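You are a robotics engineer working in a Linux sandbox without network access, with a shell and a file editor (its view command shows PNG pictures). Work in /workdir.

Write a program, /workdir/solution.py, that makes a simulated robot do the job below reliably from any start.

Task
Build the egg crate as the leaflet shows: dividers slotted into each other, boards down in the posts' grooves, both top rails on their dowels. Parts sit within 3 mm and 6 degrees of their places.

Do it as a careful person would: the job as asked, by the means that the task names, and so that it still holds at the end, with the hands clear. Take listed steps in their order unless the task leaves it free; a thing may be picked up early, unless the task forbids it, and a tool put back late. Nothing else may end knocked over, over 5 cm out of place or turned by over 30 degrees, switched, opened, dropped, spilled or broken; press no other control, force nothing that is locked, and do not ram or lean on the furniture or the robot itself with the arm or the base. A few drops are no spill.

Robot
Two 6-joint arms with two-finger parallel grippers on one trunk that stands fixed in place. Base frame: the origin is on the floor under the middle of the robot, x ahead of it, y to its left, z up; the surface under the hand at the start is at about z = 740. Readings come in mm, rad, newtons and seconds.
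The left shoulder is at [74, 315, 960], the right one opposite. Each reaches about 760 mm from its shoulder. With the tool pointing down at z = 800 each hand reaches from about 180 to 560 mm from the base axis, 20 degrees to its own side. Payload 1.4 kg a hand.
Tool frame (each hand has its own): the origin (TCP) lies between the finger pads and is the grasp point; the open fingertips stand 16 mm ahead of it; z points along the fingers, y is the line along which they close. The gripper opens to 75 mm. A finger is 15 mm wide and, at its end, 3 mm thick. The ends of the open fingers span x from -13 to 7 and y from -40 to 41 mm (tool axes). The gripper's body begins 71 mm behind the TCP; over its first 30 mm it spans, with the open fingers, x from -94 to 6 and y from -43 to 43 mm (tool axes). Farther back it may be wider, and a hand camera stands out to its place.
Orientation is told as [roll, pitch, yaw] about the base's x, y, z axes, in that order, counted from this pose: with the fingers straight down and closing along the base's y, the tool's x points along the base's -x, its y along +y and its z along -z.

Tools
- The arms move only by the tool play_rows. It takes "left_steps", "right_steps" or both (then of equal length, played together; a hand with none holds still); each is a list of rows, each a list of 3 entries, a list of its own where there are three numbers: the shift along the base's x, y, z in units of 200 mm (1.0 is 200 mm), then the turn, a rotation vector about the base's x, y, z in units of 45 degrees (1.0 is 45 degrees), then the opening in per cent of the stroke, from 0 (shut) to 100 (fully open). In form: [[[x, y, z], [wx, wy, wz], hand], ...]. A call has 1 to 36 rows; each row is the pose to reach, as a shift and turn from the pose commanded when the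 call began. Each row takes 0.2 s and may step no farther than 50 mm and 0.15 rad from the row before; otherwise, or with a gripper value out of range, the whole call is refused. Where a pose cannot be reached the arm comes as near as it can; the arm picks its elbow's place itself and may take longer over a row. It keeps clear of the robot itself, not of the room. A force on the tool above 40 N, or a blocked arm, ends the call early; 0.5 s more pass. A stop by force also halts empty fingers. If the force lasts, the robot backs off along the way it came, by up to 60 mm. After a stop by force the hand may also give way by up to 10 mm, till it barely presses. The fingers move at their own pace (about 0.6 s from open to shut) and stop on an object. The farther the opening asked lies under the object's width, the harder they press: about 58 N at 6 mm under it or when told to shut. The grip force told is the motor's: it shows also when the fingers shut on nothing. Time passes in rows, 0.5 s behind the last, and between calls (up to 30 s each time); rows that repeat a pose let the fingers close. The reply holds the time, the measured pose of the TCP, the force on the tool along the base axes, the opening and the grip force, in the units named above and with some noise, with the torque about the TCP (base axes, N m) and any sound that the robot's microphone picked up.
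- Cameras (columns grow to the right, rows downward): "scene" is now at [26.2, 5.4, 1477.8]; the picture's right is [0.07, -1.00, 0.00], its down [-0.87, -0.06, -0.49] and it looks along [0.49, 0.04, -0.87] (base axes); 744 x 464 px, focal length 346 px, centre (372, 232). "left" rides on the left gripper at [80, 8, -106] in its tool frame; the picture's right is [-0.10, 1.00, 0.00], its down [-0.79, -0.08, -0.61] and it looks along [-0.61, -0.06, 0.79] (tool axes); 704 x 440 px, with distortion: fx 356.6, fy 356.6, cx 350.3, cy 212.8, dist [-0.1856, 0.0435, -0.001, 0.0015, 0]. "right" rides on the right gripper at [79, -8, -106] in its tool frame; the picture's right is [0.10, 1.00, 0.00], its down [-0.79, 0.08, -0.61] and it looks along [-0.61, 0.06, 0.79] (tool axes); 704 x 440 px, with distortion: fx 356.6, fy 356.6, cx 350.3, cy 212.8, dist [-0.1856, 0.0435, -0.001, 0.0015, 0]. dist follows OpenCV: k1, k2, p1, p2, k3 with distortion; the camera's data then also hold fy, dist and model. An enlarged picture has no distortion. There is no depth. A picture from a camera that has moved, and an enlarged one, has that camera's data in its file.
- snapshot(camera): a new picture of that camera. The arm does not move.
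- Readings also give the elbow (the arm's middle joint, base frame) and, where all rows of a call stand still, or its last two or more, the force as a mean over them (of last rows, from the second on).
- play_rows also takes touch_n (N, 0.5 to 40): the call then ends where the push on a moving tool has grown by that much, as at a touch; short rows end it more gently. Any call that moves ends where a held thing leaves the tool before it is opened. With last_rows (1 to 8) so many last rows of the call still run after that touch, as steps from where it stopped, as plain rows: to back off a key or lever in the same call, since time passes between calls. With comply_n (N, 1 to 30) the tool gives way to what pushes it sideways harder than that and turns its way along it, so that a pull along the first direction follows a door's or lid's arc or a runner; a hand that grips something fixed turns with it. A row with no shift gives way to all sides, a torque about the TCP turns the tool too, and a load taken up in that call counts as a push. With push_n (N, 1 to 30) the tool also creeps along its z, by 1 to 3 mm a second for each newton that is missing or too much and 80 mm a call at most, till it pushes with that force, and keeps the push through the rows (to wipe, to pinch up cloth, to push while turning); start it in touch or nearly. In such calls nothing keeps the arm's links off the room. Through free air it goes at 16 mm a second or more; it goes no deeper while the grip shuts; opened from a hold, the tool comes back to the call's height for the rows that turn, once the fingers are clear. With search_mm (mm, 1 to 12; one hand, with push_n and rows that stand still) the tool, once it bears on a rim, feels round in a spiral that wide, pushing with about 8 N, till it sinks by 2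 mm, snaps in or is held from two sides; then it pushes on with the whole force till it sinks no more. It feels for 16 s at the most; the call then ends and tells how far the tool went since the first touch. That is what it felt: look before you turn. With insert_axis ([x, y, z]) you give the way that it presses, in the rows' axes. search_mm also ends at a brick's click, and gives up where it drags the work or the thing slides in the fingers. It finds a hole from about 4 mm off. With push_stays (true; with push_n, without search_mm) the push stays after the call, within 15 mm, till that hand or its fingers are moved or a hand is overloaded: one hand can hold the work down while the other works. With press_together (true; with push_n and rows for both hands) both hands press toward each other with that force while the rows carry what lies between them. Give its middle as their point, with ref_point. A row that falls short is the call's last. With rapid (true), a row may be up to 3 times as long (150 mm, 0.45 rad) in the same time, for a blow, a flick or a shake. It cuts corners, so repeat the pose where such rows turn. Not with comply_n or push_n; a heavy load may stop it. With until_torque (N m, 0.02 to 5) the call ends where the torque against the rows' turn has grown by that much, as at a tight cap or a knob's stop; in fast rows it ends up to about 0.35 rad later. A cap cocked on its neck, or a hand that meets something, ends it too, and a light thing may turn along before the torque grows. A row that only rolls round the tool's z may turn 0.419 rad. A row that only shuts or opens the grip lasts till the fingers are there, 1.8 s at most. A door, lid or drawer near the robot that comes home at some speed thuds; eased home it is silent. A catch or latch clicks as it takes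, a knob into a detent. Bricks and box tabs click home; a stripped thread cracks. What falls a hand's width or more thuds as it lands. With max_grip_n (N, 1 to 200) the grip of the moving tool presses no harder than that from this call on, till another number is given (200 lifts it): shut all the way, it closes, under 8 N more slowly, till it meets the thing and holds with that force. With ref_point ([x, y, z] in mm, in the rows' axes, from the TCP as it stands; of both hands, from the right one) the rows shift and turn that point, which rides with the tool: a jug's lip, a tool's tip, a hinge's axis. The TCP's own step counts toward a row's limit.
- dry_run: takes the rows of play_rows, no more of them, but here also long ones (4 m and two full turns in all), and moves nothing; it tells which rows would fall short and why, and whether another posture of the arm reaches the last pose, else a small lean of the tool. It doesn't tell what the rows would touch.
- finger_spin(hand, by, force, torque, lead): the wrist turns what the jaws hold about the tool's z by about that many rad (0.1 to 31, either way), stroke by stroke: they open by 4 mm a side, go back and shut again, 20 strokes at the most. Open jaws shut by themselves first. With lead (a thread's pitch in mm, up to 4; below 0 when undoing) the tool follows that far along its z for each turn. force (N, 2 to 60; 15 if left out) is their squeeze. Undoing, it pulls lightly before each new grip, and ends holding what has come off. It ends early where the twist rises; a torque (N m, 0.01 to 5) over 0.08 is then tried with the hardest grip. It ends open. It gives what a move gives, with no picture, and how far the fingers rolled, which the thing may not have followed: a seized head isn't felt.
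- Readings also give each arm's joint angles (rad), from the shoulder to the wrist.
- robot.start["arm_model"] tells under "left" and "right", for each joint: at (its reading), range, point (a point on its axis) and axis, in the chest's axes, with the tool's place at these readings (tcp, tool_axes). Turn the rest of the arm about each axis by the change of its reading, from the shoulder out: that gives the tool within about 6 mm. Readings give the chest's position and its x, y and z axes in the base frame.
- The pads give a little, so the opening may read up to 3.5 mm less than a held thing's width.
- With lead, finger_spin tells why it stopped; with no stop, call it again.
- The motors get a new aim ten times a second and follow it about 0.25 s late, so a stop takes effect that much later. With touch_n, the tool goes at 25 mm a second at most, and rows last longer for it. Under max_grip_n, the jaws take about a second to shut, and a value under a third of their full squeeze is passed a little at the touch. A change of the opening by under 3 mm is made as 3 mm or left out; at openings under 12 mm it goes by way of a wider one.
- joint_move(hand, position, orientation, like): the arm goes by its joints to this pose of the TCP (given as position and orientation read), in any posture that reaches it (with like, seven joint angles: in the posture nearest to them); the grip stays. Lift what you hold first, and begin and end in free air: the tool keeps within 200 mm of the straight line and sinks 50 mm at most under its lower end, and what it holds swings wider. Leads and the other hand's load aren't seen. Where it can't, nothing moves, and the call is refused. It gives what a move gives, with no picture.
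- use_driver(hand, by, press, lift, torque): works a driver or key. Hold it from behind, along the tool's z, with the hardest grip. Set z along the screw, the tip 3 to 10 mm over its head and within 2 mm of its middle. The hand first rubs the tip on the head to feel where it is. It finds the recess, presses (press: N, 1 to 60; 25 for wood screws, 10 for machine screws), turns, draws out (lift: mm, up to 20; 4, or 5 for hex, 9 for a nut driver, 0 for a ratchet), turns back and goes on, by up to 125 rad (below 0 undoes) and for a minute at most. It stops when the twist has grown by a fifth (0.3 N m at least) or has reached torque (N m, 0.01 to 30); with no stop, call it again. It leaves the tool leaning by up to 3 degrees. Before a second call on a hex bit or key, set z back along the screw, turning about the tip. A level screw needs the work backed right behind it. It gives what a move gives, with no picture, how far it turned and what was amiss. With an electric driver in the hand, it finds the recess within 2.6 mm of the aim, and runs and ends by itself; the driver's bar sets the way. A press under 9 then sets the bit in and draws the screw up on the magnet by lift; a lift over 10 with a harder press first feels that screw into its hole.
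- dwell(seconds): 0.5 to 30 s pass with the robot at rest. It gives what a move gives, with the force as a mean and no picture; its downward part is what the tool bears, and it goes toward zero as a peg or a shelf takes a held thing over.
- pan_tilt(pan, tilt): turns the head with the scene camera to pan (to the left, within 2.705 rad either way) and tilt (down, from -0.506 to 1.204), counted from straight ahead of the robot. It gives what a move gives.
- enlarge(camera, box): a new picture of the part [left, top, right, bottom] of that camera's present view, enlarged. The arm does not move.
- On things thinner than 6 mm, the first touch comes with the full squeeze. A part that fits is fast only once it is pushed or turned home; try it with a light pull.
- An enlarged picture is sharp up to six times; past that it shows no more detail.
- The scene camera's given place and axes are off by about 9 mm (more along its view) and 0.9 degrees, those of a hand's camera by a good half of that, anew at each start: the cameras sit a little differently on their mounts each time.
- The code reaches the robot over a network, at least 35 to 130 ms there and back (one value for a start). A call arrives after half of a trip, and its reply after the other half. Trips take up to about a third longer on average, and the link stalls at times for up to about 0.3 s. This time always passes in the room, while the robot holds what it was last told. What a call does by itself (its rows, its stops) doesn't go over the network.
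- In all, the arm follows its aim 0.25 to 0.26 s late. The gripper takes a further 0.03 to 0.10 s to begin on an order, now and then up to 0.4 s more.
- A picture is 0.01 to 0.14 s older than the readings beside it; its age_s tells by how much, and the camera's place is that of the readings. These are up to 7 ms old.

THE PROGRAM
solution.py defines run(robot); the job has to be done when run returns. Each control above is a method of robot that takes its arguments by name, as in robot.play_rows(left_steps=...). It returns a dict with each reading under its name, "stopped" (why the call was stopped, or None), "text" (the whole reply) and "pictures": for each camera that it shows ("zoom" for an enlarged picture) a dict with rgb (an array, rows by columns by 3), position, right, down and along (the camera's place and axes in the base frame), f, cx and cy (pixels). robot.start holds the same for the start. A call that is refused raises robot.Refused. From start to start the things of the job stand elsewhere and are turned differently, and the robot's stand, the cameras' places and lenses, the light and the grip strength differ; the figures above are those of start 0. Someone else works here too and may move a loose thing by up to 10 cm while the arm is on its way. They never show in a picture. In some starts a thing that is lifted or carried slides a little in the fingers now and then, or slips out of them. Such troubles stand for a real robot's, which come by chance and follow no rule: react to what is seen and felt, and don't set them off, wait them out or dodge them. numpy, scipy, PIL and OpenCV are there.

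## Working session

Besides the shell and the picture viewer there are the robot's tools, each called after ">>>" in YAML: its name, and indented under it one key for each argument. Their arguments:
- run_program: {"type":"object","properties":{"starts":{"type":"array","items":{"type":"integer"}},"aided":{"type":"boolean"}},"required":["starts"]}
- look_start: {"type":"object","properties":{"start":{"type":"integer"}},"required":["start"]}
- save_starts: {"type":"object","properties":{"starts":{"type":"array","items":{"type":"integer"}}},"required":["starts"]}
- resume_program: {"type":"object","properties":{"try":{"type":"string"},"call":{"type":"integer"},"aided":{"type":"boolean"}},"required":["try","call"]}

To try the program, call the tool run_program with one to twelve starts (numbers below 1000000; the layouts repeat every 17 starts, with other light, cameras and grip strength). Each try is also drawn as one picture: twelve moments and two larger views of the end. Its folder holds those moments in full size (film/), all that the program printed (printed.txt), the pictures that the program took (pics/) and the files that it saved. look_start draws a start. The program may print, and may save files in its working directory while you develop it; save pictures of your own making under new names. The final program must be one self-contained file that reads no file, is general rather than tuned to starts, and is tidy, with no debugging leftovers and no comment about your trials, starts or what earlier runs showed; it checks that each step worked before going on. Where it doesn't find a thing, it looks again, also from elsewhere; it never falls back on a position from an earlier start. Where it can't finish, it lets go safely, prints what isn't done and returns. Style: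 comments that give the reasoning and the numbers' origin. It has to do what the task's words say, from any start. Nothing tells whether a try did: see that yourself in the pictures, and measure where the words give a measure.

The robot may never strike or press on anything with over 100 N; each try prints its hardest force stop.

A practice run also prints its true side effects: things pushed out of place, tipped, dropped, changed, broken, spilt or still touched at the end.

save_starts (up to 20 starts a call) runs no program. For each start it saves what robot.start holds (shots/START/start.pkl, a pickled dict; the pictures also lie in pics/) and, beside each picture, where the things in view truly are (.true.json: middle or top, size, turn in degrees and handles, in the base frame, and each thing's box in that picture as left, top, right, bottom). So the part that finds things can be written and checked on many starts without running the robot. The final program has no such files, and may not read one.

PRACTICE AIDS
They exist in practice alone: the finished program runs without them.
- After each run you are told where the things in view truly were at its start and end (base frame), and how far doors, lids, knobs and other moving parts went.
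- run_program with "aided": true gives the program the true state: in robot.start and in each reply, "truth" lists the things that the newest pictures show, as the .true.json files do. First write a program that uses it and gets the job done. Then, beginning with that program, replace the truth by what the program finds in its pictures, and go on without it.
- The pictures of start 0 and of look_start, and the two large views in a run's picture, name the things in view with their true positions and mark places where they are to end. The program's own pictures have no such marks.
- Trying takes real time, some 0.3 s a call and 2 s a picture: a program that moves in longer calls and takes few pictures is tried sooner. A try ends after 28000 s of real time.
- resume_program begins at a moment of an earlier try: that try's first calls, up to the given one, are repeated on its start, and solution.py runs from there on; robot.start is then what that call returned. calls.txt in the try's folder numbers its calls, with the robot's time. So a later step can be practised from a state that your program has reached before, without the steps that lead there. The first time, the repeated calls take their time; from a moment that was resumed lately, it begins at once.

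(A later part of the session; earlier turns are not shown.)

```bash
cd /workdir; cat src/70_job.py
```

```text
# ----------------------------------------------------------------------------
# The job
# ----------------------------------------------------------------------------
# How far a part may sit off its place within its play: mm along, degrees about its axes.
PLAYS = {LONG: ((1.5, 0.3, 0.1), (0.7, 0.1, 0.2)), CROSS: ((0.7, 0.7, 0.15), (1, 0.15, 0.8)),
         POST: ((0.3, 0.3, 0.15), (0.6, 0.6, 2)), SIDE: ((0.5, 0.4, 0.15), (0.6, 0.1, 0.2)),
         END: ((0.5, 0.4, 0.15), (0.6, 0.1, 0.2)), RAIL: ((0.5, 0.5, 0.15), (0.5, 0.15, 0.3))}
HOVER = 3.5  # above a rim while lining up: the pulses scatter by about 1.5 mm in height


def gauge(frame, points, shift, turn_deg, drift=np.zeros(3)):
    """For Arm.settle: the errors of points and of the turn of a frame on the tool, in its axes and in tolerances.

    drift is the way that the points will go per mm of height, which is then no error."""
    R = frame[:3, :3]
    ways = (np.eye(3) - np.outer(drift * (1, 1, 0), EZ)) @ R.T / np.array(shift)[:, None]
    rows = [np.c_[ways, np.cross(point, ways)] for point in apply(frame, points)]
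    return np.vstack(rows + [np.c_[np.zeros((3, 3)), R.T / np.array(turn_deg)[:, None] / DEG]])


class Job(Planner):
    def __init__(self, robot):
        super().__init__(robot)
        self.ready = self.shaken = False
        self.work_place, self.errand, self.slid = None, None, []
        # A fit or a plan with nothing to go on ends in a ValueError.
        self.troubles = Halt, ValueError, robot.Refused
        self.moves_left = 45  # 15 parts, and two more goes at each

    # -- getting about
    def travel(self, arm, goal, anyhow=False):
        if not arm.in_step:
            arm.synchronise()
        lack, legs = self.route(arm, drawn_in(goal))
        if lack > 15 and not anyhow:
            self.park(arm.partner)
            lack, legs = self.route(arm, drawn_in(goal))
        self.errand = arm, arm.links(goal)[-1]
        if lack > 15 and not anyhow:
            raise Halt(f"the {arm.name} arm has no free way")
        for leg in legs:
            if not arm.follow(leg):
                raise Halt(f"the {arm.name} arm met something on its way")

    def rest_angles(self, arm):
        """Out to the side, where the arm hides nothing from the head; a part is kept over the table."""
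        x, y, from_wall = (420, 440, 190) if arm.held else (230, 520, 155)
        y = min(y * arm.side, self.wall.local[1, 3] - from_wall)
        return arm.solve(tool_pose((x, y, 950), 50 * DEG * arm.side, 0))

    def parked(self, arm):
        return np.abs(arm.q - self.rest_angles(arm)).max() < 6 * DEG

    def park(self, arm):
        """An arm has to get out somehow, so it takes even a narrow way."""
        if not self.parked(arm):
            self.travel(arm, self.rest_angles(arm), anyhow=True)

    def watch(self, arm):
        goal = self.lookout(arm)
        if np.abs(arm.q - goal).max() > 6 * DEG:
            self.travel(arm, goal)
            self.look([self.view(arm), self.view(None, corners(self.floor))], self.floor)

    def prepare(self):
        for arm in self.arms:
            arm.synchronise()
            arm.follow([self.rest_angles(arm)])
        self.find_kit()
        for arm in self.arms:
            # Three unlike poses, high enough for the first 30 mm of error, bring that down to a few.
            for x, y, z, heading, tilt in ((280, 220, 960, -20, 0), (380, 400, 950, -75, 5), (370, 130, 930, 20, 12)):
                self.travel(arm, arm.solve(tool_pose((x, y * arm.side, z), heading * arm.side * DEG, tilt * DEG)))
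                view = self.view(arm)
                if z == 960:
                    self.find_fingers(arm, [self.wide[arm.name], view])
                self.look([view])
            self.park(arm)
        self.ready = True

    def study(self, arm, thing, *more, aside=False):
        """Looks at a thing from a hand and, enlarged, from the head and perhaps from the other hand."""
        points = np.vstack([corners(t, 20) for t in (thing, thing.parent or thing, *more) if t.shape])
        views = [self.view(arm), self.view(None, points)]
        if aside:
            views.append(self.view(arm.partner, points))
        self.look(views, thing, *more)
        return views

    # -- taking hold and letting go
    def grip(self, arm, thing, grasp, standoff=22):
        measure = gauge(np.eye(4), [(0, 0, TIP / 2)], (2, 0.8, 1.2), (1.2, 2, 1))

        def target(back):
            return thing.world @ grasp.take @ pose(-EZ * back)

        arm.open_to(grasp.opening)
        self.travel(arm, arm.solve(target(grasp.depth + standoff)))
        self.study(arm, thing)
        for back in [grasp.depth + short for short in (22, 5) if short < standoff] + [0]:
            arm.glide(target(back))
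            arm.settle(target(back), measure / 2, 4)
            self.study(arm, thing)
        if arm.settle(target(0), measure, 6) > 3:
            self.study(arm, thing)
            if arm.settle(target(0), measure, 8) > 4:
                raise Changed(thing) if thing.fallen else Halt(f"the fingers did not get round the {thing.name}")
        arm.open_to(0)
        # The pads give by up to 3.5 mm.
        if not max(grasp.width - 4.5, 1.2) < arm.width < grasp.width + 3:
            raise Changed(thing) if thing.fallen else Halt(f"the fingers closed to {arm.width} mm on the {thing.name}")

    def seize(self, arm, part, grasp):
        """The pads square a gripped part up; within their plane it stays as it was, and may slide later."""
        offset = twist_between(np.eye(4), inv(arm.hand.world) @ part.world @ grasp.take)
        part.parent, part.place, part.restless, arm.held = arm.hand, None, True, part
        part.local = nudge(np.eye(4), offset * (1, 0, 1, 0, 1, 0)) @ inv(grasp.hold)
        rocking = 0.4 if grasp.width < 30 else 2  # a board that is held by its edges can rock
        part.doubt = doubt((2, 0.5, 2), (rocking, 2, 0.4), grasp.hold)
        part.wander = doubt((2, 0.05, 2), (rocking / 8, 2, 0.05), grasp.hold)

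    def holding(self, arm):
        """The grasp that an arm has by now on its part."""
        hold = inv(arm.held.local)
        return Grasps(hold, hold, *np.array([arm.width, min(round(arm.width) + 1 + 2 * MARGIN, STROKE), 20, 0]))

    def pick(self, move):
        arm, part = move.arm, move.part
        racks = [part.parent] if part.parent else []
        self.grip(arm, part, move.grasp)
        self.seize(arm, part, move.grasp)
        if self.entered(part) is None:
            self.lift(arm, 24)
        views = self.study(arm, part, *racks)
        if part.fallen:
            self.turn_to_fit(part, views)

    def let_go(self, arm):
        arm.play([arm.q] * 2)
        arm.held = None
        arm.open_to(arm.width + 1 + 2 * MARGIN)

    def withdraw(self, arm, way=42):
        arm.follow(drawn_in(arm.line(arm.hand.world, arm.hand.world @ pose(-EZ * way))), 60)

    def put_down(self, arm, spot):
        """Lays the held part on the table."""
        part = arm.held
        self.travel(arm, arm.solve(shifted(spot, EZ * 16) @ inv(part.local)))
        self.study(arm, part)
        self.lower(arm, part, shifted(spot, -EZ))
        arm.play([arm.q] * 2)
        part.rest_on_table()
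        self.let_go(arm)
        self.withdraw(arm)
        self.study(arm, part)

    def set_aside(self, arm):
        self.put_down(arm, self.lay_aside(arm.held, [(0, Move(arm, arm.held, self.holding(arm)))]).place)

    def clear_away(self, part, swept=()):
        move = self.lay_aside(part, self.pickings(part), swept)
        self.park(move.arm.partner)
        self.pick(move)
        self.put_down(move.arm, move.place)

    def hand_over(self, move):
        taker, giver, part = move.arm, move.arm.partner, move.part
        self.park(taker)
        self.travel(giver, giver.solve(move.place @ inv(part.local)))
        self.study(giver, part)
        self.grip(taker, part, move.grasp, HANDOVER_WAY - move.grasp.depth)
        giver.held = None
        self.seize(taker, part, move.grasp)
        self.let_go(giver)
        self.withdraw(giver, HANDOVER_WAY)
        views = self.study(taker, part, aside=True)
        if part.fallen:
            self.turn_to_fit(part, views)

    # -- sliding the floor or a stand
    def drag(self, arm, thing, path):
        """Draws the gripped thing along a path, about 25 mm at a time, and looks where it has got to."""
        hold, lag = inv(thing.world) @ arm.hand.world, np.zeros(6)
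        rim = apply(inv(thing.world), corners(thing))
        for i, goal in enumerate(path):
            if i + 1 < len(path) and np.abs(apply(goal, rim) - corners(thing)).max() < 20:
                continue
            aims = arm.line(arm.hand.world, goal @ hold)
            # About 3 N overcome the table's friction; a light lift keeps the hand from adding to it.
            pull = 3 * unit((goal @ hold - arm.hand.world)[:3, 3] * (1, 1, 0)) + EZ
            if not arm.follow(aims, 50, arm.pressing(pull, arm.hand.world[:3, 3]) + lag):
                raise Halt(f"the {thing.name} sticks")
            lag = np.clip(lag + 0.5 * (aims[-1] - arm.q), -3 * DEG, 3 * DEG)
            T = arm.hand.world @ inv(hold)
            thing.local, thing.doubt = flat(*T[:2, 3], thing.local[2, 3], yaw_of(T)), sliding(4, 3)
            self.study(arm, thing)
            if np.abs(apply(goal, rim) - corners(thing)).max() > 30:
                raise Halt(f"the {thing.name} does not follow")

    def slide(self, thing, path):
        for part in self.in_the_way(thing, path):
            self.clear_away(part, [Frame(T, t.shape) for t in self.family(thing)
                                   for T in path[::2] @ inv(thing.world) @ t.world])
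        while len(path) > 1:
            arm, grasp, count = self.handle(thing, path)
            if count < 2:
                raise Halt(f"the {thing.name} cannot be slid any farther")
            self.park(arm.partner)
            self.grip(arm, thing, grasp)
            self.drag(arm, thing, path[1:count])
            self.let_go(arm)
            self.withdraw(arm)
            self.study(arm, thing)
            path = path[count - 1:]

    # -- putting a part in
    def rims(self, kind, place, height):
        """How far the parts that guide a part's two ends are off their places at a height, along and across."""
        mates = [t for t in self.things if t.kind is MATES[kind] and t.place is not None]
        offsets = np.zeros((2, 2))
        for i, end in enumerate((-SPAN[kind], SPAN[kind]) if mates else ()):
            point = apply(place, (end, 0, min(height, SLOT_END) if kind is CROSS else height))
            mate = min(mates, key=lambda t: np.linalg.norm(t.place[:2, 3] - point[:2]))
            offsets[i] = (apply(mate.local @ inv(mate.place), point) - point) @ place[:3, :2]
        return offsets

    def opening(self, kind, place, gate):
        """A gate over a place, in the room, shifted and turned with the parts that form its rim."""
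        along, across = np.clip(self.rims(kind, place, gate.height), -gate.follows, gate.follows).T
        yaw = (across[1] - across[0]) / (2 * SPAN[kind])
        return self.floor.world @ place @ flat(along[gate.ends].mean(), across.mean(), 0, yaw) @ gate.pose

    def way_in(self, part, place):
        """The gates as things stand. Long dividers that lean unlike each other are caught one by one.

        A slot binds on a divider that leans 11 degrees against it, so the end over the one that leans more
        outwards dips first. It draws that one parallel to the other, and levels out if that leans outwards too."""
        if part.kind is not CROSS or self.tied():
            return gates(part.kind)
        lean = self.rims(CROSS, place, SLOT_END)[:, 0]
        outward, above = lean * (-1, 1), self.heights(part, self.floor.world @ place) - SLOT_END
        caught = above < -2
        low = (outward - 0.3 * above + 20 * caught).argmax()
        level = np.ptp(lean) < 2.4 and (caught.sum() != 1 or outward[1 - low] > 2)
        return gates(CROSS, 0 if level else 2 * low - 1, abs(lean.mean()) > 1)

    def heights(self, part, goal):
        """How far the two guided points of a part are above where a pose has them."""
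        ends = np.outer((-1, 1), EX * SPAN[part.kind])
        return (apply(part.world, ends) - apply(goal, ends))[:, 2]

    def passed(self, part, place, gate, depth, tries=0):
        """Whether the part is so far past a rim, or stands on the floor, where a divider has to be in its place too."""
        goal = self.opening(part.kind, place, gate)
        heights = self.heights(part, goal)[gate.ends]
        if gate.height:
            return heights.max() < -depth
        off = twist_between(goal, part.world)
        stray = {LONG: abs(off[0]) / 2, CROSS: abs(off[1]) + abs(off[5]) * CLIP_Y}.get(part.kind, 0)
        # What a stiff hold keeps from the last millimetres drops home when it is let go.
        extra = (0, 0.2, 0.6, 2.5, 2.5)[tries]
        return heights.mean() < 1.2 + extra and heights.max() < 2 + extra and stray < 0.9 + 0.2 * tries

    def hover(self, arm, part, goal, gate):
        """The tool's pose just above a gate from which the shoulder's pitch alone takes the part through it.

        Joints break free at different moments, so a straight start strays by more than the chamfers take.
        Also gives the measure for settling there, and the part's rise per radian of that pitch."""
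        q = arm.solve(shifted(goal, -EZ * 0.7) @ inv(part.local))
        swing = point_slopes(arm.links(q), goal[:3, 3])[0, :, 1]
        ends = np.outer((-1, 1), EX * SPAN[part.kind]) - EZ * TENON * (part.kind is POST)
        measure = gauge(part.local, ends, (*gate.slack, 1.3), (1.2, 1.5, 1.2), goal[:3, :3].T @ swing / swing[2])
        return arm.links(q + np.eye(6)[1] * (HOVER + 0.7) / swing[2])[-1], measure, swing[2]

    def lower(self, arm, part, goal, force=4.0):
        """Takes the held part down to a pose in short steps, pushing where its guides hold it back."""
        for _ in range(8):
            start = self.heights(part, goal).mean()
            if start < 2:
                break
            step = shifted(goal, EZ * max(start - 16, 0) * (start > 20))
            arm.glide(step @ inv(part.local), 40)
            if self.heights(part, step).mean() > 3:
                arm.glide(step @ inv(part.local), 40, push=arm.pressing(-EZ * force, part.world[:3, 3]))
                arm.play([arm.q])
            if start - self.heights(part, goal).mean() < 1:
                break

    def press(self, arm, part, force):
        arm.play([arm.q + arm.pressing(-EZ * force, part.world[:3, 3])] * 2 + [arm.q])

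    def swing(self, arm, part, goal, rise, depth):
        """Pitches the shoulder till the part is so far past a gate."""
        for _ in range(3):
            left = self.heights(part, goal).mean() + depth
            if left > 1:
                arm.pulse(-np.eye(6)[1] * left / rise)

    def thread(self, arm, part, place):
        """Looks, and deals with the first gate that the part has not passed. Tells whether it got through all."""
        tries, stage, patience, strained = [0] * len(gates(part.kind)), 0, 0, 0
        while max(tries) < 4 and strained < 2:
            self.study(arm, part, self.floor, aside=True)
            way = self.way_in(part, place)
            while stage and not self.passed(part, place, way[stage - 1], 0.3):
                stage -= 1
            while self.passed(part, place, way[stage], 2, tries[stage]):
                stage += 1
                if stage == len(way):
                    return True
            gate = way[stage]
            goal = self.opening(part.kind, place, gate)
            off = twist_between(goal, part.world)
            if (stage or off[2] < 0) and (np.abs(off[:2]).max() > 9 or np.abs(off[3:]).max() > 13 * DEG):
                return False
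            if gate.slack is None:
                # Its guides take it home.
                self.lower(arm, part, goal, 3 + 2 * tries[stage])
                self.press(arm, part, 7 + 2 * tries[stage])
                tries[stage] += 1
                continue
            if not patience:
                # After two misses the pictures are not trusted to the half millimetre.
                dither = self.rng.normal(size=2) * 0.8 * (tries[stage] > 1)
            # The post that a board lies against gives way by up to 4 mm, so each new go leans on it farther.
            along = 0.8 * tries[stage] * np.sign(gate.pose[0, 3]) or dither[0]
            above, measure, rise = self.hover(arm, part, goal @ pose((along, dither[1], 0)), gate)
            miss = twist_between(above, arm.hand.world)
            if np.abs(measure @ miss).max() > 1.15 + 0.2 * patience:
                if np.linalg.norm(miss[:3]) > 5:
                    self.lower(arm, part, shifted(above @ part.local, EZ * 4))
                    arm.glide(shifted(above, EZ * 1.5), 40)
                patience += 1
                strained += arm.settle(above, measure) > 3 or patience > 5
                continue
            self.swing(arm, part, goal, rise, 3 if gate.height else 0.5)
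            if gate.height or tries[stage]:
                self.lower(arm, part, shifted(goal, -EZ * (4.5 if gate.height else 2)), 3 + tries[stage])
            tries[stage], patience, strained = tries[stage] + 1, 0, 0
        return False

    def lift(self, arm, height):
        """Straight up, in short steps: long ones stray enough to take the neighbours along."""
        start = arm.hand.world
        for z in np.linspace(0, height, int(height / 13) + 2)[1:]:
            arm.follow(drawn_in(arm.line(arm.hand.world, shifted(start, EZ * z))), 40)

    def insert(self, arm, part, place):
        """Up to three goes from above; a part that others rest on is only pushed down, never drawn out."""
        kind = part.kind
        buried = any(t.place is not None and LEAFLET.index(t.kind) > LEAFLET.index(kind) for t in self.things)
        for _ in range(3):
            start = shifted(self.opening(kind, place, gates(kind)[0]), EZ * 18)
            if self.entered(part) is None:
                self.travel(arm, arm.solve(start @ inv(part.local)))
            if self.thread(arm, part, place) or buried and self.entered(part) is not None:
                return
            self.lift(arm, max(-self.heights(part, start).min() - 6, 5))
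            self.study(arm, part, self.floor, aside=True)
        raise Halt(f"the {part.name} does not go in")

    def seat(self, part):
        """Counts a part as built in if it sits well inside the task's 3 mm and 6 degrees of a place."""
        place = self.entered(part)
        if place is not None:
            goal = self.floor.world @ place
            off = twist_between(goal, part.world)
            off[3] *= self.tied() or part.kind is not LONG
            # A board's ends are hidden in the grooves, which leave it half a millimetre. Outside one it is 15 mm off.
            off[[0, 1, 3]] *= part.kind not in (SIDE, END)
            down = self.heights(part, goal).max() < 3
            if down and np.linalg.norm(off[:3]) < 2.5 and np.linalg.norm(off[3:]) < 4.5 * DEG:
                part.attach(self.floor)
                part.place, part.fallen = place, False
        for placed in (t for t in self.things if t.place is not None):
            placed.restless = placed.kind is LONG and not self.tied()
            tipping = doubt(0, (5 * placed.restless, 0, 0), pose(EZ * 3.5))
            placed.doubt = placed.wander = doubt(*PLAYS[placed.kind]) + tipping

    def release(self, arm, part):
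        """Lets go of a part in its place, and sees whether it stays."""
        arm.play([arm.q] * 2)
        part.attach(self.floor)
        part.doubt = part.wander = doubt(0.8, (5 if part.kind is LONG else 1, 0.7, 0.7))
        self.let_go(arm)
        self.study(arm, part, self.floor, aside=True)
        self.withdraw(arm)
        views = self.study(arm, part, self.floor, aside=True)
        if part.kind is POST and part.fallen:
            self.turn_to_fit(part, views, upright=True)
        self.seat(part)

    def deliver(self, arm, planned=None):
        """Builds in the held part, or passes it to the other hand if it cannot be built in as it is held."""
        part, place = arm.held, self.entered(arm.held)
        if place is None:
            grasp = self.holding(arm)
            places, costs = self.deliveries(arm, part, grasp[None], lenient=True)
            costs = costs[:, 0] + oddness(part.kind, grasp.hold) - [3 * np.array_equal(p, planned) for p in places]
            if costs.min() > HANDOVER_COST:
                cost, move = self.handover(arm, part, grasp)
                if cost < min(costs.min(), NEVER):
                    return self.hand_over(move)
            if costs.min() > 40:
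                return self.set_aside(arm)
            place = places[costs.argmin()]
        self.watch(arm.partner)
        self.insert(arm, part, place)
        self.release(arm, part)

    # -- the whole
    def advance(self, kind):
        """Does the next thing that is needed to build in a part of this kind."""
        for arm in self.arms:
            if arm.held:
                return self.deliver(arm) if arm.held.kind is kind else self.set_aside(arm)
        for part in self.family(self.floor)[1:]:
            if part.kind is not kind and part.place is None and self.entered(part) is None:
                return self.clear_away(part)
        parts = [t for t in self.loose(kind) if t.fallen or t.parent is self.floor][:1] or self.loose(kind)
        move, stand = self.next_move(parts), parts[0].parent
        if move is None and stand and stand.kind in RACKS[:2] and all(stand is not s for s, _ in self.slid):
            path = self.stand_slide(stand)
            if path is not None:
                self.slid.append((stand, path))
                return self.slide(stand, path)
        move = move or self.fetch(parts[0])
        if move is None:
            self.work_place = None
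            raise Halt(f"no {kind.name} is in reach")
        self.watch(move.arm.partner)
        self.pick(move)
        self.deliver(move.arm, move.place)

    def slide_back(self):
        stand, path = self.slid[-1]
        away = np.linalg.norm((path - stand.world)[:, :2, 3], axis=1)
        # If someone else has moved it since, it stays where they put it.
        if away.min() < 30:
            self.slide(stand, path[:away.argmin() + 1][::-1])
        self.slid.pop()

    def inspect(self):
        """With the hands clear, measures every part afresh from three sides."""
        for arm in self.arms:
            self.watch(arm)
        parts = self.family(self.floor)[1:]
        views = [self.view(arm, corners(self.floor, 40)) for arm in (None, *self.arms)]
        for part in parts:
            # A long divider can slide along its clips while most of its edges still fit.
            part.restless = part.kind is LONG
            part.doubt, part.wander = doubt(0.7, 0.8), doubt((0.7 + 10 * part.restless, 0.7, 0.7), 0.8)
        self.look(views, self.floor)
        for part in parts:
            part.place = None
        for part in sorted(parts, key=lambda t: LEAFLET.index(t.kind)):
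            count, share = support(self.marks, part)
            if count > 30 and share < 0.3:
                self.lose(part)
            else:
                self.seat(part)
        self.shaken = False

    def undone(self):
        return [kind for kind in LEAFLET if self.vacant(kind)]

    def build(self):
        while self.moves_left:
            self.moves_left -= 1
            while self.missing:
                self.find_fallen(self.missing[0])
            if self.work_place is None or np.abs(corners(self.floor) - self.work_place).max() > 40:
                path = self.floor_slide()
                # With no good place for it, the floor stays, and the parts are handed over as needed.
                if path is not None:
                    self.slide(self.floor, path)
                self.work_place = corners(self.floor)
            if self.shaken:
                self.inspect()
            elif self.undone():
                self.advance(self.undone()[0])
            elif self.slid:
                self.slide_back()
            else:
                self.inspect()
                if not self.undone():
                    return

    # -- after trouble
    def get_clear(self):
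        """Brings both hands out of the work; only a part that is truly held stays in the fingers."""
        reply = self.robot.dwell(seconds=1.0)
        for arm in self.arms:
            arm.read(reply)
            if arm.has_lost():
                self.lose(arm.held)
                arm.held = None
        for arm in sorted(self.arms, key=lambda a: a.held is not None):
            if not arm.in_step:
                arm.synchronise()
            if arm.held is None and arm.grip == 0:
                self.let_go(arm)
            if arm.held is None and self.gaps(arm, arm.q[None])[0] < 20:
                self.withdraw(arm)
            elif arm.held and self.entered(arm.held) is not None:
                self.lift(arm, ENTRY[arm.held.kind] + 5)
        for arm in sorted(self.arms, key=lambda a: a.held is not None):
            self.park(arm)

    def recover(self, trouble):
        self.errand[0].mishaps.append(self.errand[1])
        self.shaken = len(self.family(self.floor)) > 1
        self.get_clear()
        for arm in self.arms:
            # A wrong fit may have spoilt the estimate of the arm's errors, so it is trusted less.
            arm.doubt += FIRST_DOUBT / 20
            if arm.held:
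                arm.held.doubt = arm.held.doubt + 20 * arm.held.wander
                self.study(arm, arm.held)
        self.take_stock(getattr(trouble, "thing", None))

    def bears_out(self, part, views, loose, least):
        """Fits a missing part's edges, and tells whether so large a share of them shows."""
        screens = self.things + [part, self.trunk]
        self.turn_to_fit(part, views)
        hunt(views, [part], screens, part, loose, self.rng)
        count, share = support(fit(views, [part], screens, {part: loose}, (2, 1))[0])
        return count > 40 and share > least

    def find_fallen(self, part):
        """Looks for a missing part from the head, and then with a hand from one side after another."""
        kind, last, chart = part.kind, part.world, height_chart(self.things)
        for arm in self.arms:
            self.park(arm)
        clues = [self.clues(self.view(), kind)]
        for reach in (80, 80, 160, 300):
            spot = (locate(kind, clues, chart, self.open_table, last, reach, self.rng)[0] @ kind.middle)[:3, 3]
            views = [self.view(None, spot + box_points(np.full(3, -110), np.full(3, 110), 1e3) * (1, 1, 0.3))]
            clues.append(self.clues(views[0], kind))
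            part.local, score = locate(kind, [clues[0], clues[-1]], chart, self.open_table, last, reach, self.rng)
            # On the open table one view is enough, and a hand would see nothing there to tell its own place by.
            if score > 1 and part.over_table()[3] < 9:
                part.rest_on_table()
                if self.bears_out(part, views, part.doubt, 0.65):
                    break
            arm, goal = self.overlook(spot, [c.view.camera.world[:3, 2] for c in clues])
            arm.open_to(STROKE)
            self.travel(arm, goal)
            views.append(self.view(arm))
            with suppress(Changed):
                self.look(views[::-1])
            views[1].camera = Frame(arm.camera.world)
            clues.append(self.clues(views[1], kind))
            part.local, score = locate(kind, clues[1:], chart, self.open_table, last, reach, self.rng)
            if score > 0.5 and self.bears_out(part, views, doubt(1.5, 1.5, kind.middle), 0.5):
                break
            self.park(arm)
        else:
            part.local = last
            raise Halt(f"the {part.name} could not be found")
        self.adopt(part)
        self.seat(part)

    def abandon(self, arm):
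        """Lays a held part aside or, failing that, lowers it where it is till it touches, and lets go."""
        if arm.held:
            with suppress(*self.troubles):
                self.set_aside(arm)
        if arm.held:
            with suppress(*self.troubles):
                down = shifted(arm.hand.world, EZ * (TABLE - corners(arm.held)[:, 2].min()))
                arm.play(drawn_in(arm.line(arm.hand.world, down)), touch_n=15)
            self.let_go(arm)
            self.withdraw(arm)

    def finish(self):
        """Lets go of whatever is still held, takes the hands away and tells what is left."""
        for step in (self.get_clear, *[partial(self.abandon, arm) for arm in self.arms], self.get_clear):
            with suppress(*self.troubles):
                step()
        left = [f"{len(self.vacant(kind))} {kind.name}" for kind in self.undone()]
        print("Not built in: " + ", ".join(left) if left else "The crate is built.")


def run(robot):
    job, trouble = Job(robot), None
    for _ in range(14):
        try:
            if not job.ready:
                job.prepare()
            elif trouble:
                job.recover(trouble)
            job.build()
            break
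        except job.troubles as why:
            print("Trouble:", why)
            trouble = why
    job.finish()
```

```bash
cd /workdir; cat dev/hook.py; cat dev/ev.py; cat dev/t30.py; head -c 1500 runs/027_start58/pulses.txt; ls runs/027_start58
```

```text
# ---- development hooks: log file and overlays
import time as _time, traceback as _tb, sys as _sys, pickle as _pickle
np.set_printoptions(precision=2,suppress=True,linewidth=200)
_L=open('log.txt','w'); _S={'n':0,'clock':0,'calls':0,'depth':0,'pulses':0}
def _log(*a):
    print('%4d %6.1f'%(_S['calls'],_S['clock']),' '*_S['depth'],*a,file=_L); _L.flush()
def _f(v): return '['+' '.join('%.1f'%x for x in np.ravel(v))+']'
def _tw(t): return _f(np.r_[t[:3],t[3:]/DEG])
def _draw(view,marks):
    im=np.ascontiguousarray(view.rgb[:,:,::-1]).copy()
    b=view.blind>0; im[b]=im[b]*.8+(50,0,0)
    for m in marks:
        if m.view is view:
            for p,w in zip(m.uv,m.residuals(1.)[1]):
                cv2.circle(im,tuple((p*8).round().astype(int)),5,(0,255,0) if w>.15 else (255,0,255),-1,cv2.LINE_AA,3)
    return cv2.copyMakeBorder(im,0,max(0,470-im.shape[0]),0,0,0)[:470]
class _Robot:
    def __init__(s,r): s._r=r
    def __getattr__(s,k):
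        v=getattr(s._r,k)
        if k in('start','Refused'): return v
        def f(**kw):
            _S['calls']+=1
            out=v(**kw); _S['clock']=out.get('clock',_S['clock']); _S['last']=out
            rest=' '.join(l for l in out['text'].split('\n') if not l.startswith(('clock','left_','right_','chest','head pan')))
            if out.get('stopped'): _log('STOPPED',k,rest[:300])
            elif k=='play_rows' and any(w in rest for w in('thud','click','sound','short','hear')): _log('TEXT',rest[:300])
            return out
        return f
def _wrap(cls,name,after=None,before=None):
    if not hasattr(cls,name): return
    f=getattr(cls,name)
    def g(self,*a,**k):
        c=before(self,*a,**k) if before else _log(name,*[getattr(x,'name',None) or getattr(getattr(x,'part',0),'name','') for x in a])
        _S['depth']+=1
        try: r=f(self,*a,**k)
        except Exception as e:
            _S['depth']-=1
            if after and name=='look': after(self,c,None,*a,**k)
            _log(name,'RAISED',type(e).__name__,e) if not hasattr(e,'_seen') else 0
            if not isinstance(e,Halt) and not hasattr(e,'_seen'): _log(_tb.format_exc()[-600:])
            e._seen=1; raise
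        _S['depth']-=1
        if after: after(self,c,r,*a,**k)
        return r
    setattr(cls,name,g)
def _b_look(self,views,*w,**k): return [a.hand.local for a in self.arms],[t.local for t in w],_time.time()
def _a_look(self,c,r,views,*w,**k):
    _S['n']+=1
    s='look#%d %.1fs'%(_S['n'],_time.time()-c[2])+''.join(' %d/%.2f'%support([m]) for m in self.marks)
    for a,T in zip(self.arms,c[0]):
        d=twist_between(T,a.hand.local)
        if np.abs(d).max()>0 and views[0].camera is a.camera: s+=' hand'+_tw(d)
    for t,T in zip(w,c[1]): s+=' %s %d/%.2f'%(t.name[:5],*support(self.marks,t))+(_tw(twist_between(T,t.local)) if t.parent is not None else _f(twist_between(T,t.local)[[0,1,5]]*(1,1,1/DEG)))
    if w and _S.get('place') is not None and w[0].kind in LEAFLET and self.floor in w: s+=' AT'+_tw(twist_between(self.floor.world@_S['place'],w[0].world))
    if w and w[0].parent is None: s+=' @'+_f(np.r_[w[0].world[:2,3],yaw_of(w[0].world)/DEG])+' z%.1f'%[a for a in self.arms if views[0].camera is a.camera or views[0].camera is self.head][0].hand.world[2,3]
    _log(s)
    cv2.imwrite('look%03d.jpg'%_S['n'],np.hstack([_draw(v,self.marks) for v in views]),[cv2.IMWRITE_JPEG_QUALITY,88])
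_wrap(Bench,'look',_a_look,_b_look)
_wrap(Bench,'seek',lambda self,c,r,v,s,sc,f,l:_log('  seek moved',f.name or 'hand',_tw(twist_between(c,f.local))) if r else 0,lambda self,v,s,sc,f,l:f.local)
def _b_ins(self,arm,part,place): _S['place']=place; _log('insert',part.name,_f(place[:2,3]))
_wrap(Job,'insert',None,_b_ins)
for _n in('pick','watch','park','let_go','slide','recover','put_down','take_stock','hand_over','clear_away','set_aside','inspect','finish','lose','slide_back'): _wrap(Job,_n)
_wrap(Job,'drag',lambda self,c,r,arm,t,path:_log('dragged',_f(np.r_[t.world[:2,3],yaw_of(t.world)/DEG]),'goal',_f(np.r_[path[-1][:2,3],yaw_of(path[-1])/DEG])),lambda self,arm,t,path:_log('drag',arm.name,t.name,_f(np.r_[t.world[:2,3],yaw_of(t.world)/DEG]),len(path)))
def _a_grip(self,c,r,arm,thing,g,*a,**k): _log('gripped',arm.width,'w%.0f d%.0f cost %.1f'%(g.width,g.depth,g.cost),'q',_f(arm.q/DEG))
_wrap(Job,'grip',_a_grip)
_wrap(Job,'lower',lambda self,c,r,arm,part,goal,*a,**k:_log('lowered',_f(c),'->',_tw(twist_between(goal,part.world))),lambda self,arm,part,goal,*a,**k:self.heights(part,goal))
_P=open('pulses.txt','w')
def _b_pulse(self,c): _S['pulses']+=1; _S['bk']=self.stickiness.copy(); return self.q
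def _a_pulse(self,c,r,ch):
    sw=_sys._getframe(2).f_code.co_name!='settle'
    if sw: _log('swing',_f(ch[1]/DEG*10),_f((self.q-c)/DEG*10))
    print(_S['calls'],self.side,int(sw),int(self.held is not None),*['%.3f'%v for v in np.r_[c,ch,_S['bk'][(ch<0).astype(int),np.arange(6)],self.q-c]/DEG],file=_P); _P.flush()
_wrap(Arm,'pulse',_a_pulse,_b_pulse)
_wrap(Job,'thread',lambda self,c,r,*a:0 if r else _log('RETREAT'),lambda self,arm,*a:_log('thread q',_f(arm.q/DEG)))
_wrap(Arm,'settle',lambda self,c,r,goal,*a,**k:_log('settle',c[1],_S['pulses']-c[0],'pulses -> %.2f'%r,_tw(twist_between(goal,self.hand.world))),lambda self,goal,*a,**k:(_S['pulses'],_tw(twist_between(goal,self.hand.world))))
_wrap(Bench,'find_fingers',lambda self,c,r,arm,*a:_log('fingers',r,_tw(twist_between(c,arm.camera.local))),lambda self,arm,*a:arm.camera.local)
def _a_kit(self,c,r,*a):
    _log('kit',[(t.name,_f(np.r_[t.world[:2,3],yaw_of(t.world)/DEG]),'%.2f'%support(self.marks,t)[1]) for t in self.things if t.parent is None])
_wrap(Bench,'find_kit',_a_kit)
_wrap(Job,'prepare',lambda self,c,r:[_log(a.name,'errors',_f(a.errors[:12]/DEG),_tw(a.errors[12:18]),_tw(a.errors[18:])) for a in self.arms])
def _a_seat(self,c,r,part):
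    _log('seat',part.name,'OK' if part.place is not None else 'NO',_tw(twist_between(self.floor.world@c,part.world)) if c is not None else 'not entered')
_wrap(Job,'seat',_a_seat,lambda self,part:self.entered(part))
_wrap(Job,'advance',None,lambda self,kind:None)
_wrap(Job,'turn_to_fit',lambda self,c,r,part,*a,**k:_log('turned',part.name,_tw(twist_between(c,part.local))) if not np.allclose(c,part.local) else 0,lambda self,part,*a,**k:part.local)
def _a_ff(self,c,r,part): _log('found',part.name,_f((part.world@part.kind.middle)[:3,3]),'up',_f(part.world[2,:3]*10),'on',part.parent and part.parent.name)
_wrap(Job,'find_fallen',_a_ff)
_locate=locate
def locate(kind,clues,chart,op,last,reach,rng):
    t0=_time.time(); T,s=_locate(kind,clues,chart,op,last,reach,rng); _S['loc']=_S.get('loc',0)+1; job=_S['job']
    _log('locate#%d %.0fs'%(_S['loc'],_time.time()-t0),kind.name,'score %.2f'%s,_f((T@kind.middle)[:3,3]),'up',_f(T[2,:3]*10))
    views=[c.view for c in clues]; p=Thing(kind,T); ms=[Marks(v,[p],job.things+[p]) for v in views]; ms=[m for m in ms if len(m.uv)]
    for m in ms: m.search(4)
    cv2.imwrite('loc%03d.jpg'%_S['loc'],np.hstack([_draw(v,ms) for v in views[-2:]]),[cv2.IMWRITE_JPEG_QUALITY,88])
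    _pickle.dump(dict(kind=kind.name,last=last,reach=reach,T=T,open=job.open_table,things=[(t.name,t.world) for t in job.things],
        views=[dict(rgb=cv2.imencode('.png',v.rgb)[1],f=v.f,centre=v.centre,dist=v.dist,blind=np.packbits(v.blind),T=v.camera.world) for v in views]),open('loc%03d.pkl'%_S['loc'],'wb'))
    return T,s
_wrap(Job,'prepare',None,lambda self:_S.update(job=self))
def _a_way(self,c,r,part,place):
    if part.kind is CROSS and not self.tied(): _log('  leans',_f(self.rims(CROSS,place,SLOT_END)),'ends',r[1].ends,'plumb',r[3].height)
_wrap(Job,'way_in',_a_way,lambda *a:0)
_run=run
def run(robot):
    t0=_time.time()
    try: _run(_Robot(robot))
    except Exception: _log(_tb.format_exc()); print(_tb.format_exc()[-700:])
    _log('END real %.0f s'%(_time.time()-t0))
import sys,re,glob
# ev.py run/start [from_call to_call]: event summary
for a in [x for x in sys.argv[1:] if '/' in x]:
    rng=[int(x) for x in sys.argv[1:] if '/' not in x]+[0,99999][len([x for x in sys.argv[1:] if '/' not in x]):]
    print('==',a); out=''
    for l in open(glob.glob('/workdir/runs/'+a.replace('/','_start'))[0]+'/log.txt'):
        m=re.match(r' *(\d+) +([\d.]+) +(.*)',l)
        if not m: continue
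        c,t,r=int(m[1]),m[2],m[3]
        if not rng[0]<=c<=rng[1]: continue
        def sh(s): return re.sub(r'\b0\.','.',re.sub(r'-?\b0\.0\b','0',s))
        if r.startswith('pick'): out+=f'\n{c} {r}:'
        elif r.startswith('look#'):
            n=re.match(r'look#(\d+)',r)[1]
            if 'AT' in r: out+=f' #{n}'+sh(r.split('AT')[1])
            lo=[s for s in re.findall(r'\d+/(0\.\d+)',r) if float(s)<.55]
            if lo: out+=f' (#{n} low {min(lo)})'
        elif r.startswith('settle'):
            m=re.search(r'(\d+) pulses -> ([\d.inf]+)',r)
            if int(m[1])>5: out+=f' <{m[1]}p {m[2]}>'
        elif r.startswith('insert') and 'RAISED' not in r: out+=' |I'
        elif r.startswith('swing'): out+=' v'
        elif r.startswith('let_go'): out+=' |L'
        elif r.startswith('gripped'): out+=' '+r.split(' q')[0][8:]
        elif r.startswith('seek'): out+=' {'+sh(r[11:])+'}'
        elif r.split()[0] in('thread','lowered','grip','watch','park','insert','prepare','find_kit','kit','fingers','left','right') and 'RAISED' not in r: pass
        else: out+=f'\n  !{c} '+r[:200]
    print(out)
import numpy as np,glob,re
np.set_printoptions(precision=2,suppress=True,linewidth=200)
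for d in sorted(glob.glob('runs/02[57]_start*')):
    A=np.loadtxt(d+'/pulses.txt'); out=d[5:]
    for side in (1,-1):
        B=A[A[:,1]==side]; ch=B[:,10:16]; st=B[:,16:22]
        m=[[np.median(st[np.sign(ch[:,j])==s,j]) if (np.sign(ch[:,j])==s).any() else np.nan for j in range(6)] for s in (1,-1)]
        out+='  '+' '.join('%4.1f/%4.1f'%(a,b) for a,b in zip(*m))+' |'
    print(out)
37 1 0 0 -36.252 43.501 5.428 52.115 -6.086 -35.717 0.000 0.000 0.000 0.000 -0.613 0.000 0.000 0.000 0.000 0.000 0.000 0.000 0.053 0.026 -0.051 0.089 -0.791 0.127
60 1 0 0 -15.589 2.090 52.634 35.059 -6.736 47.391 -0.137 -0.735 0.000 0.000 0.000 -0.197 0.000 0.000 0.000 0.000 0.000 0.000 -0.035 -0.771 0.039 -0.012 -0.028 -0.141
66 1 0 0 -16.653 7.861 54.547 27.429 -6.608 46.840 0.000 -0.629 0.000 0.000 0.000 -0.221 0.000 -0.013 0.000 0.000 0.000 0.026 -0.080 -0.594 0.008 -0.051 0.106 -0.241
101 1 0 0 -45.384 33.050 31.849 42.223 13.550 16.837 0.408 -0.456 0.000 0.000 0.000 0.555 0.000 -0.000 0.000 0.000 0.000 0.000 0.341 -0.798 -0.008 -0.016 0.057 0.576
105 1 0 0 -44.939 33.869 32.087 41.036 13.339 17.806 0.377 0.363 0.000 -0.463 0.000 0.000 0.027 0.000 0.000 0.000 0.000 -0.010 0.059 -0.003 -0.043 0.068 -0.092 0.050
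106 1 0 0 -44.880 33.866 32.044 41.105 13.248 17.856 0.363 0.383 0.000 -0.479 0.000 0.084 0.208 0.178 0.000 0.250 0.000 -0.010 0.358 0.057 -0.104 0.064 -0.509 0.209
109 1 0 0 -44.522 33.923 31.941 41.168 12.739 18.065 0.379 0.344 0.000 -0.530 0.000 0.258 0.211 0.342 0.000 0.500 0.000 -0.070 0.350 -0.122 0.084 -0.098 -0.480 0.438
110 1 0 0 -44.172 33.800 32.025 41.070 12.259 18.502 0.000 0.413 0.000 -0.519 0.548 -0.210 0.223 0.505 0.000 0.694 0.000 0.017 -0.127 -0.012 -0.007 0.016 0.034 -0.064
111 1 0 0 -44.299 33.788 32.018 41.086 12.293 18.438 0.000 0.437 0.000 -0.528 0.584 -0.225 0.223 0.704 0.000 0.800 0.250 0.136 0.030 -0.002 0.004 0.003 -0.008 -0.027
112 1 0 calls.txt
film
film.png
loc001.jpg
loc001.pkl
loc002.jpg
loc002.pkl
loc003.jpg
loc003.pkl
log.txt
look001.jpg
look002.jpg
look003.jpg
look004.jpg
look005.jpg
look006.jpg
look007.jpg
look008.jpg
look009.jpg
look010.jpg
look011.jpg
look012.jpg
look013.jpg
look014.jpg
look015.jpg
look016.jpg
look017.jpg
look018.jpg
look019.jpg
look020.jpg
look021.jpg
look022.jpg
look023.jpg
look024.jpg
look025.jpg
look026.jpg
look027.jpg
look028.jpg
look029.jpg
look030.jpg
look031.jpg
look032.jpg
look033.jpg
look034.jpg
look035.jpg
look036.jpg
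look037.jpg
look038.jpg
look039.jpg
look040.jpg
look041.jpg
look042.jpg
look043.jpg
look044.jpg
look045.jpg
look046.jpg
look047.jpg
look048.jpg
look049.jpg
look050.jpg
look051.jpg
look052.jpg
look053.jpg
look054.jpg
look055.jpg
look056.jpg
look057.jpg
look058.jpg
look059.jpg
look060.jpg
look061.jpg
look062.jpg
look063.jpg
look064.jpg
look065.jpg
look066.jpg
look067.jpg
look068.jpg
look069.jpg
look070.jpg
look071.jpg
look072.jpg
look073.jpg
look074.jpg
look075.jpg
look076.jpg
look077.jpg
look078.jpg
look079.jpg
look080.jpg
look081.jpg
look082.jpg
look083.jpg
look084.jpg
look085.jpg
look086.jpg
look087.jpg
look088.jpg
look089.jpg
look090.jpg
look091.jpg
look092.jpg
look093.jpg
look094.jpg
look095.jpg
look096.jpg
look097.jpg
look098.jpg
look099.jpg
look100.jpg
look101.jpg
look102.jpg
look103.jpg
look104.jpg
look105.jpg
look106.jpg
look107.jpg
look108.jpg
look109.jpg
look110.jpg
look111.jpg
look112.jpg
look113.jpg
look114.jpg
look115.jpg
look116.jpg
look117.jpg
look118.jpg
look119.jpg
look120.jpg
look121.jpg
look122.jpg
look123.jpg
look124.jpg
look125.jpg
look126.jpg
look127.jpg
look128.jpg
look129.jpg
look130.jpg
look131.jpg
look132.jpg
look133.jpg
look134.jpg
look135.jpg
look136.jpg
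look137.jpg
look138.jpg
look139.jpg
look140.jpg
look141.jpg
look142.jpg
look143.jpg
look144.jpg
look145.jpg
look146.jpg
look147.jpg
look148.jpg
look149.jpg
look150.jpg
look151.jpg
look152.jpg
look153.jpg
look154.jpg
look155.jpg
look156.jpg
look157.jpg
look158.jpg
look159.jpg
look160.jpg
look161.jpg
look162.jpg
look163.jpg
look164.jpg
look165.jpg
look166.jpg
look167.jpg
look168.jpg
look169.jpg
look170.jpg
look171.jpg
look172.jpg
look173.jpg
look174.jpg
look175.jpg
look176.jpg
look177.jpg
look178.jpg
look179.jpg
look180.jpg
look181.jpg
look182.jpg
look183.jpg
look184.jpg
look185.jpg
look186.jpg
look187.jpg
look188.jpg
look189.jpg
look190.jpg
look191.jpg
look192.jpg
look193.jpg
look194.jpg
look195.jpg
look196.jpg
look197.jpg
look198.jpg
look199.jpg
look200.jpg
look201.jpg
look202.jpg
look203.jpg
look204.jpg
look205.jpg
look206.jpg
look207.jpg
look208.jpg
look209.jpg
look210.jpg
look211.jpg
look212.jpg
look213.jpg
look214.jpg
look215.jpg
look216.jpg
look217.jpg
look218.jpg
look219.jpg
look220.jpg
look221.jpg
look222.jpg
look223.jpg
look224.jpg
look225.jpg
look226.jpg
look227.jpg
look228.jpg
look229.jpg
look230.jpg
look231.jpg
look232.jpg
look233.jpg
look234.jpg
look235.jpg
look236.jpg
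look237.jpg
look238.jpg
look239.jpg
look240.jpg
look241.jpg
look242.jpg
look243.jpg
look244.jpg
look245.jpg
look246.jpg
look247.jpg
look248.jpg
look249.jpg
look250.jpg
look251.jpg
look252.jpg
look253.jpg
look254.jpg
look255.jpg
look256.jpg
look257.jpg
look258.jpg
look259.jpg
look260.jpg
look261.jpg
look262.jpg
look263.jpg
look264.jpg
look265.jpg
look266.jpg
look267.jpg
look268.jpg
look269.jpg
look270.jpg
look271.jpg
look272.jpg
look273.jpg
look274.jpg
look275.jpg
look276.jpg
look277.jpg
look278.jpg
look279.jpg
look280.jpg
look281.jpg
look282.jpg
look283.jpg
look284.jpg
look285.jpg
look286.jpg
look287.jpg
look288.jpg
look289.jpg
look290.jpg
look291.jpg
look292.jpg
look293.jpg
look294.jpg
look295.jpg
look296.jpg
look297.jpg
look298.jpg
look299.jpg
look300.jpg
look301.jpg
look302.jpg
look303.jpg
look304.jpg
look305.jpg
look306.jpg
look307.jpg
look308.jpg
look309.jpg
look310.jpg
look311.jpg
look312.jpg
look313.jpg
look314.jpg
look315.jpg
look316.jpg
look317.jpg
look318.jpg
look319.jpg
look320.jpg
look321.jpg
look322.jpg
look323.jpg
look324.jpg
look325.jpg
look326.jpg
look327.jpg
look328.jpg
look329.jpg
look330.jpg
look331.jpg
look332.jpg
look333.jpg
look334.jpg
look335.jpg
look336.jpg
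look337.jpg
look338.jpg
look339.jpg
look340.jpg
look341.jpg
look342.jpg
look343.jpg
look344.jpg
look345.jpg
look346.jpg
look347.jpg
look348.jpg
look349.jpg
look350.jpg
look351.jpg
look352.jpg
look353.jpg
look354.jpg
look355.jpg
look356.jpg
look357.jpg
look358.jpg
look359.jpg
look360.jpg
look361.jpg
look362.jpg
look363.jpg
look364.jpg
look365.jpg
look366.jpg
look367.jpg
look368.jpg
look369.jpg
look370.jpg
look371.jpg
look372.jpg
look373.jpg
look374.jpg
look375.jpg
look376.jpg
look377.jpg
look378.jpg
look379.jpg
look380.jpg
look381.jpg
look382.jpg
look383.jpg
look384.jpg
look385.jpg
look386.jpg
look387.jpg
look388.jpg
look389.jpg
look390.jpg
look391.jpg
look392.jpg
look393.jpg
look394.jpg
look395.jpg
look396.jpg
look397.jpg
look398.jpg
look399.jpg
look400.jpg
look401.jpg
look402.jpg
look403.jpg
look404.jpg
look405.jpg
look406.jpg
look407.jpg
look408.jpg
look409.jpg
look410.jpg
look411.jpg
look412.jpg
look413.jpg
look414.jpg
look415.jpg
look416.jpg
look417.jpg
look418.jpg
look419.jpg
look420.jpg
look421.jpg
look422.jpg
look423.jpg
look424.jpg
look425.jpg
look426.jpg
look427.jpg
look428.jpg
look429.jpg
look430.jpg
look431.jpg
look432.jpg
look433.jpg
look434.jpg
look435.jpg
look436.jpg
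look437.jpg
look438.jpg
look439.jpg
look440.jpg
look441.jpg
look442.jpg
look443.jpg
look444.jpg
look445.jpg
look446.jpg
look447.jpg
look448.jpg
look449.jpg
look450.jpg
look451.jpg
look452.jpg
look453.jpg
look454.jpg
look455.jpg
look456.jpg
look457.jpg
look458.jpg
look459.jpg
look460.jpg
look461.jpg
look462.jpg
look463.jpg
look464.jpg
look465.jpg
look466.jpg
look467.jpg
look468.jpg
look469.jpg
look470.jpg
look471.jpg
look472.jpg
look473.jpg
look474.jpg
look475.jpg
look476.jpg
look477.jpg
look478.jpg
look479.jpg
look480.jpg
look481.jpg
look482.jpg
look483.jpg
look484.jpg
look485.jpg
look486.jpg
look487.jpg
look488.jpg
look489.jpg
look490.jpg
look491.jpg
look492.jpg
look493.jpg
look494.jpg
look495.jpg
look496.jpg
look497.jpg
look498.jpg
look499.jpg
look500.jpg
look501.jpg
look502.jpg
look503.jpg
look504.jpg
look505.jpg
look506.jpg
look507.jpg
look508.jpg
look509.jpg
look510.jpg
look511.jpg
look512.jpg
look513.jpg
look514.jpg
look515.jpg
look516.jpg
look517.jpg
look518.jpg
look519.jpg
look520.jpg
look521.jpg
look522.jpg
look523.jpg
look524.jpg
look525.jpg
look526.jpg
look527.jpg
look528.jpg
look529.jpg
look530.jpg
look531.jpg
look532.jpg
look533.jpg
look534.jpg
look535.jpg
look536.jpg
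look537.jpg
look538.jpg
look539.jpg
look540.jpg
look541.jpg
look542.jpg
look543.jpg
look544.jpg
look545.jpg
look546.jpg
look547.jpg
look548.jpg
look549.jpg
look550.jpg
look551.jpg
look552.jpg
look553.jpg
look554.jpg
look555.jpg
look556.jpg
look557.jpg
look558.jpg
look559.jpg
look560.jpg
look561.jpg
look562.jpg
look563.jpg
look564.jpg
look565.jpg
look566.jpg
look567.jpg
look568.jpg
pics
printed.txt
pulses.txt
solution.py
```

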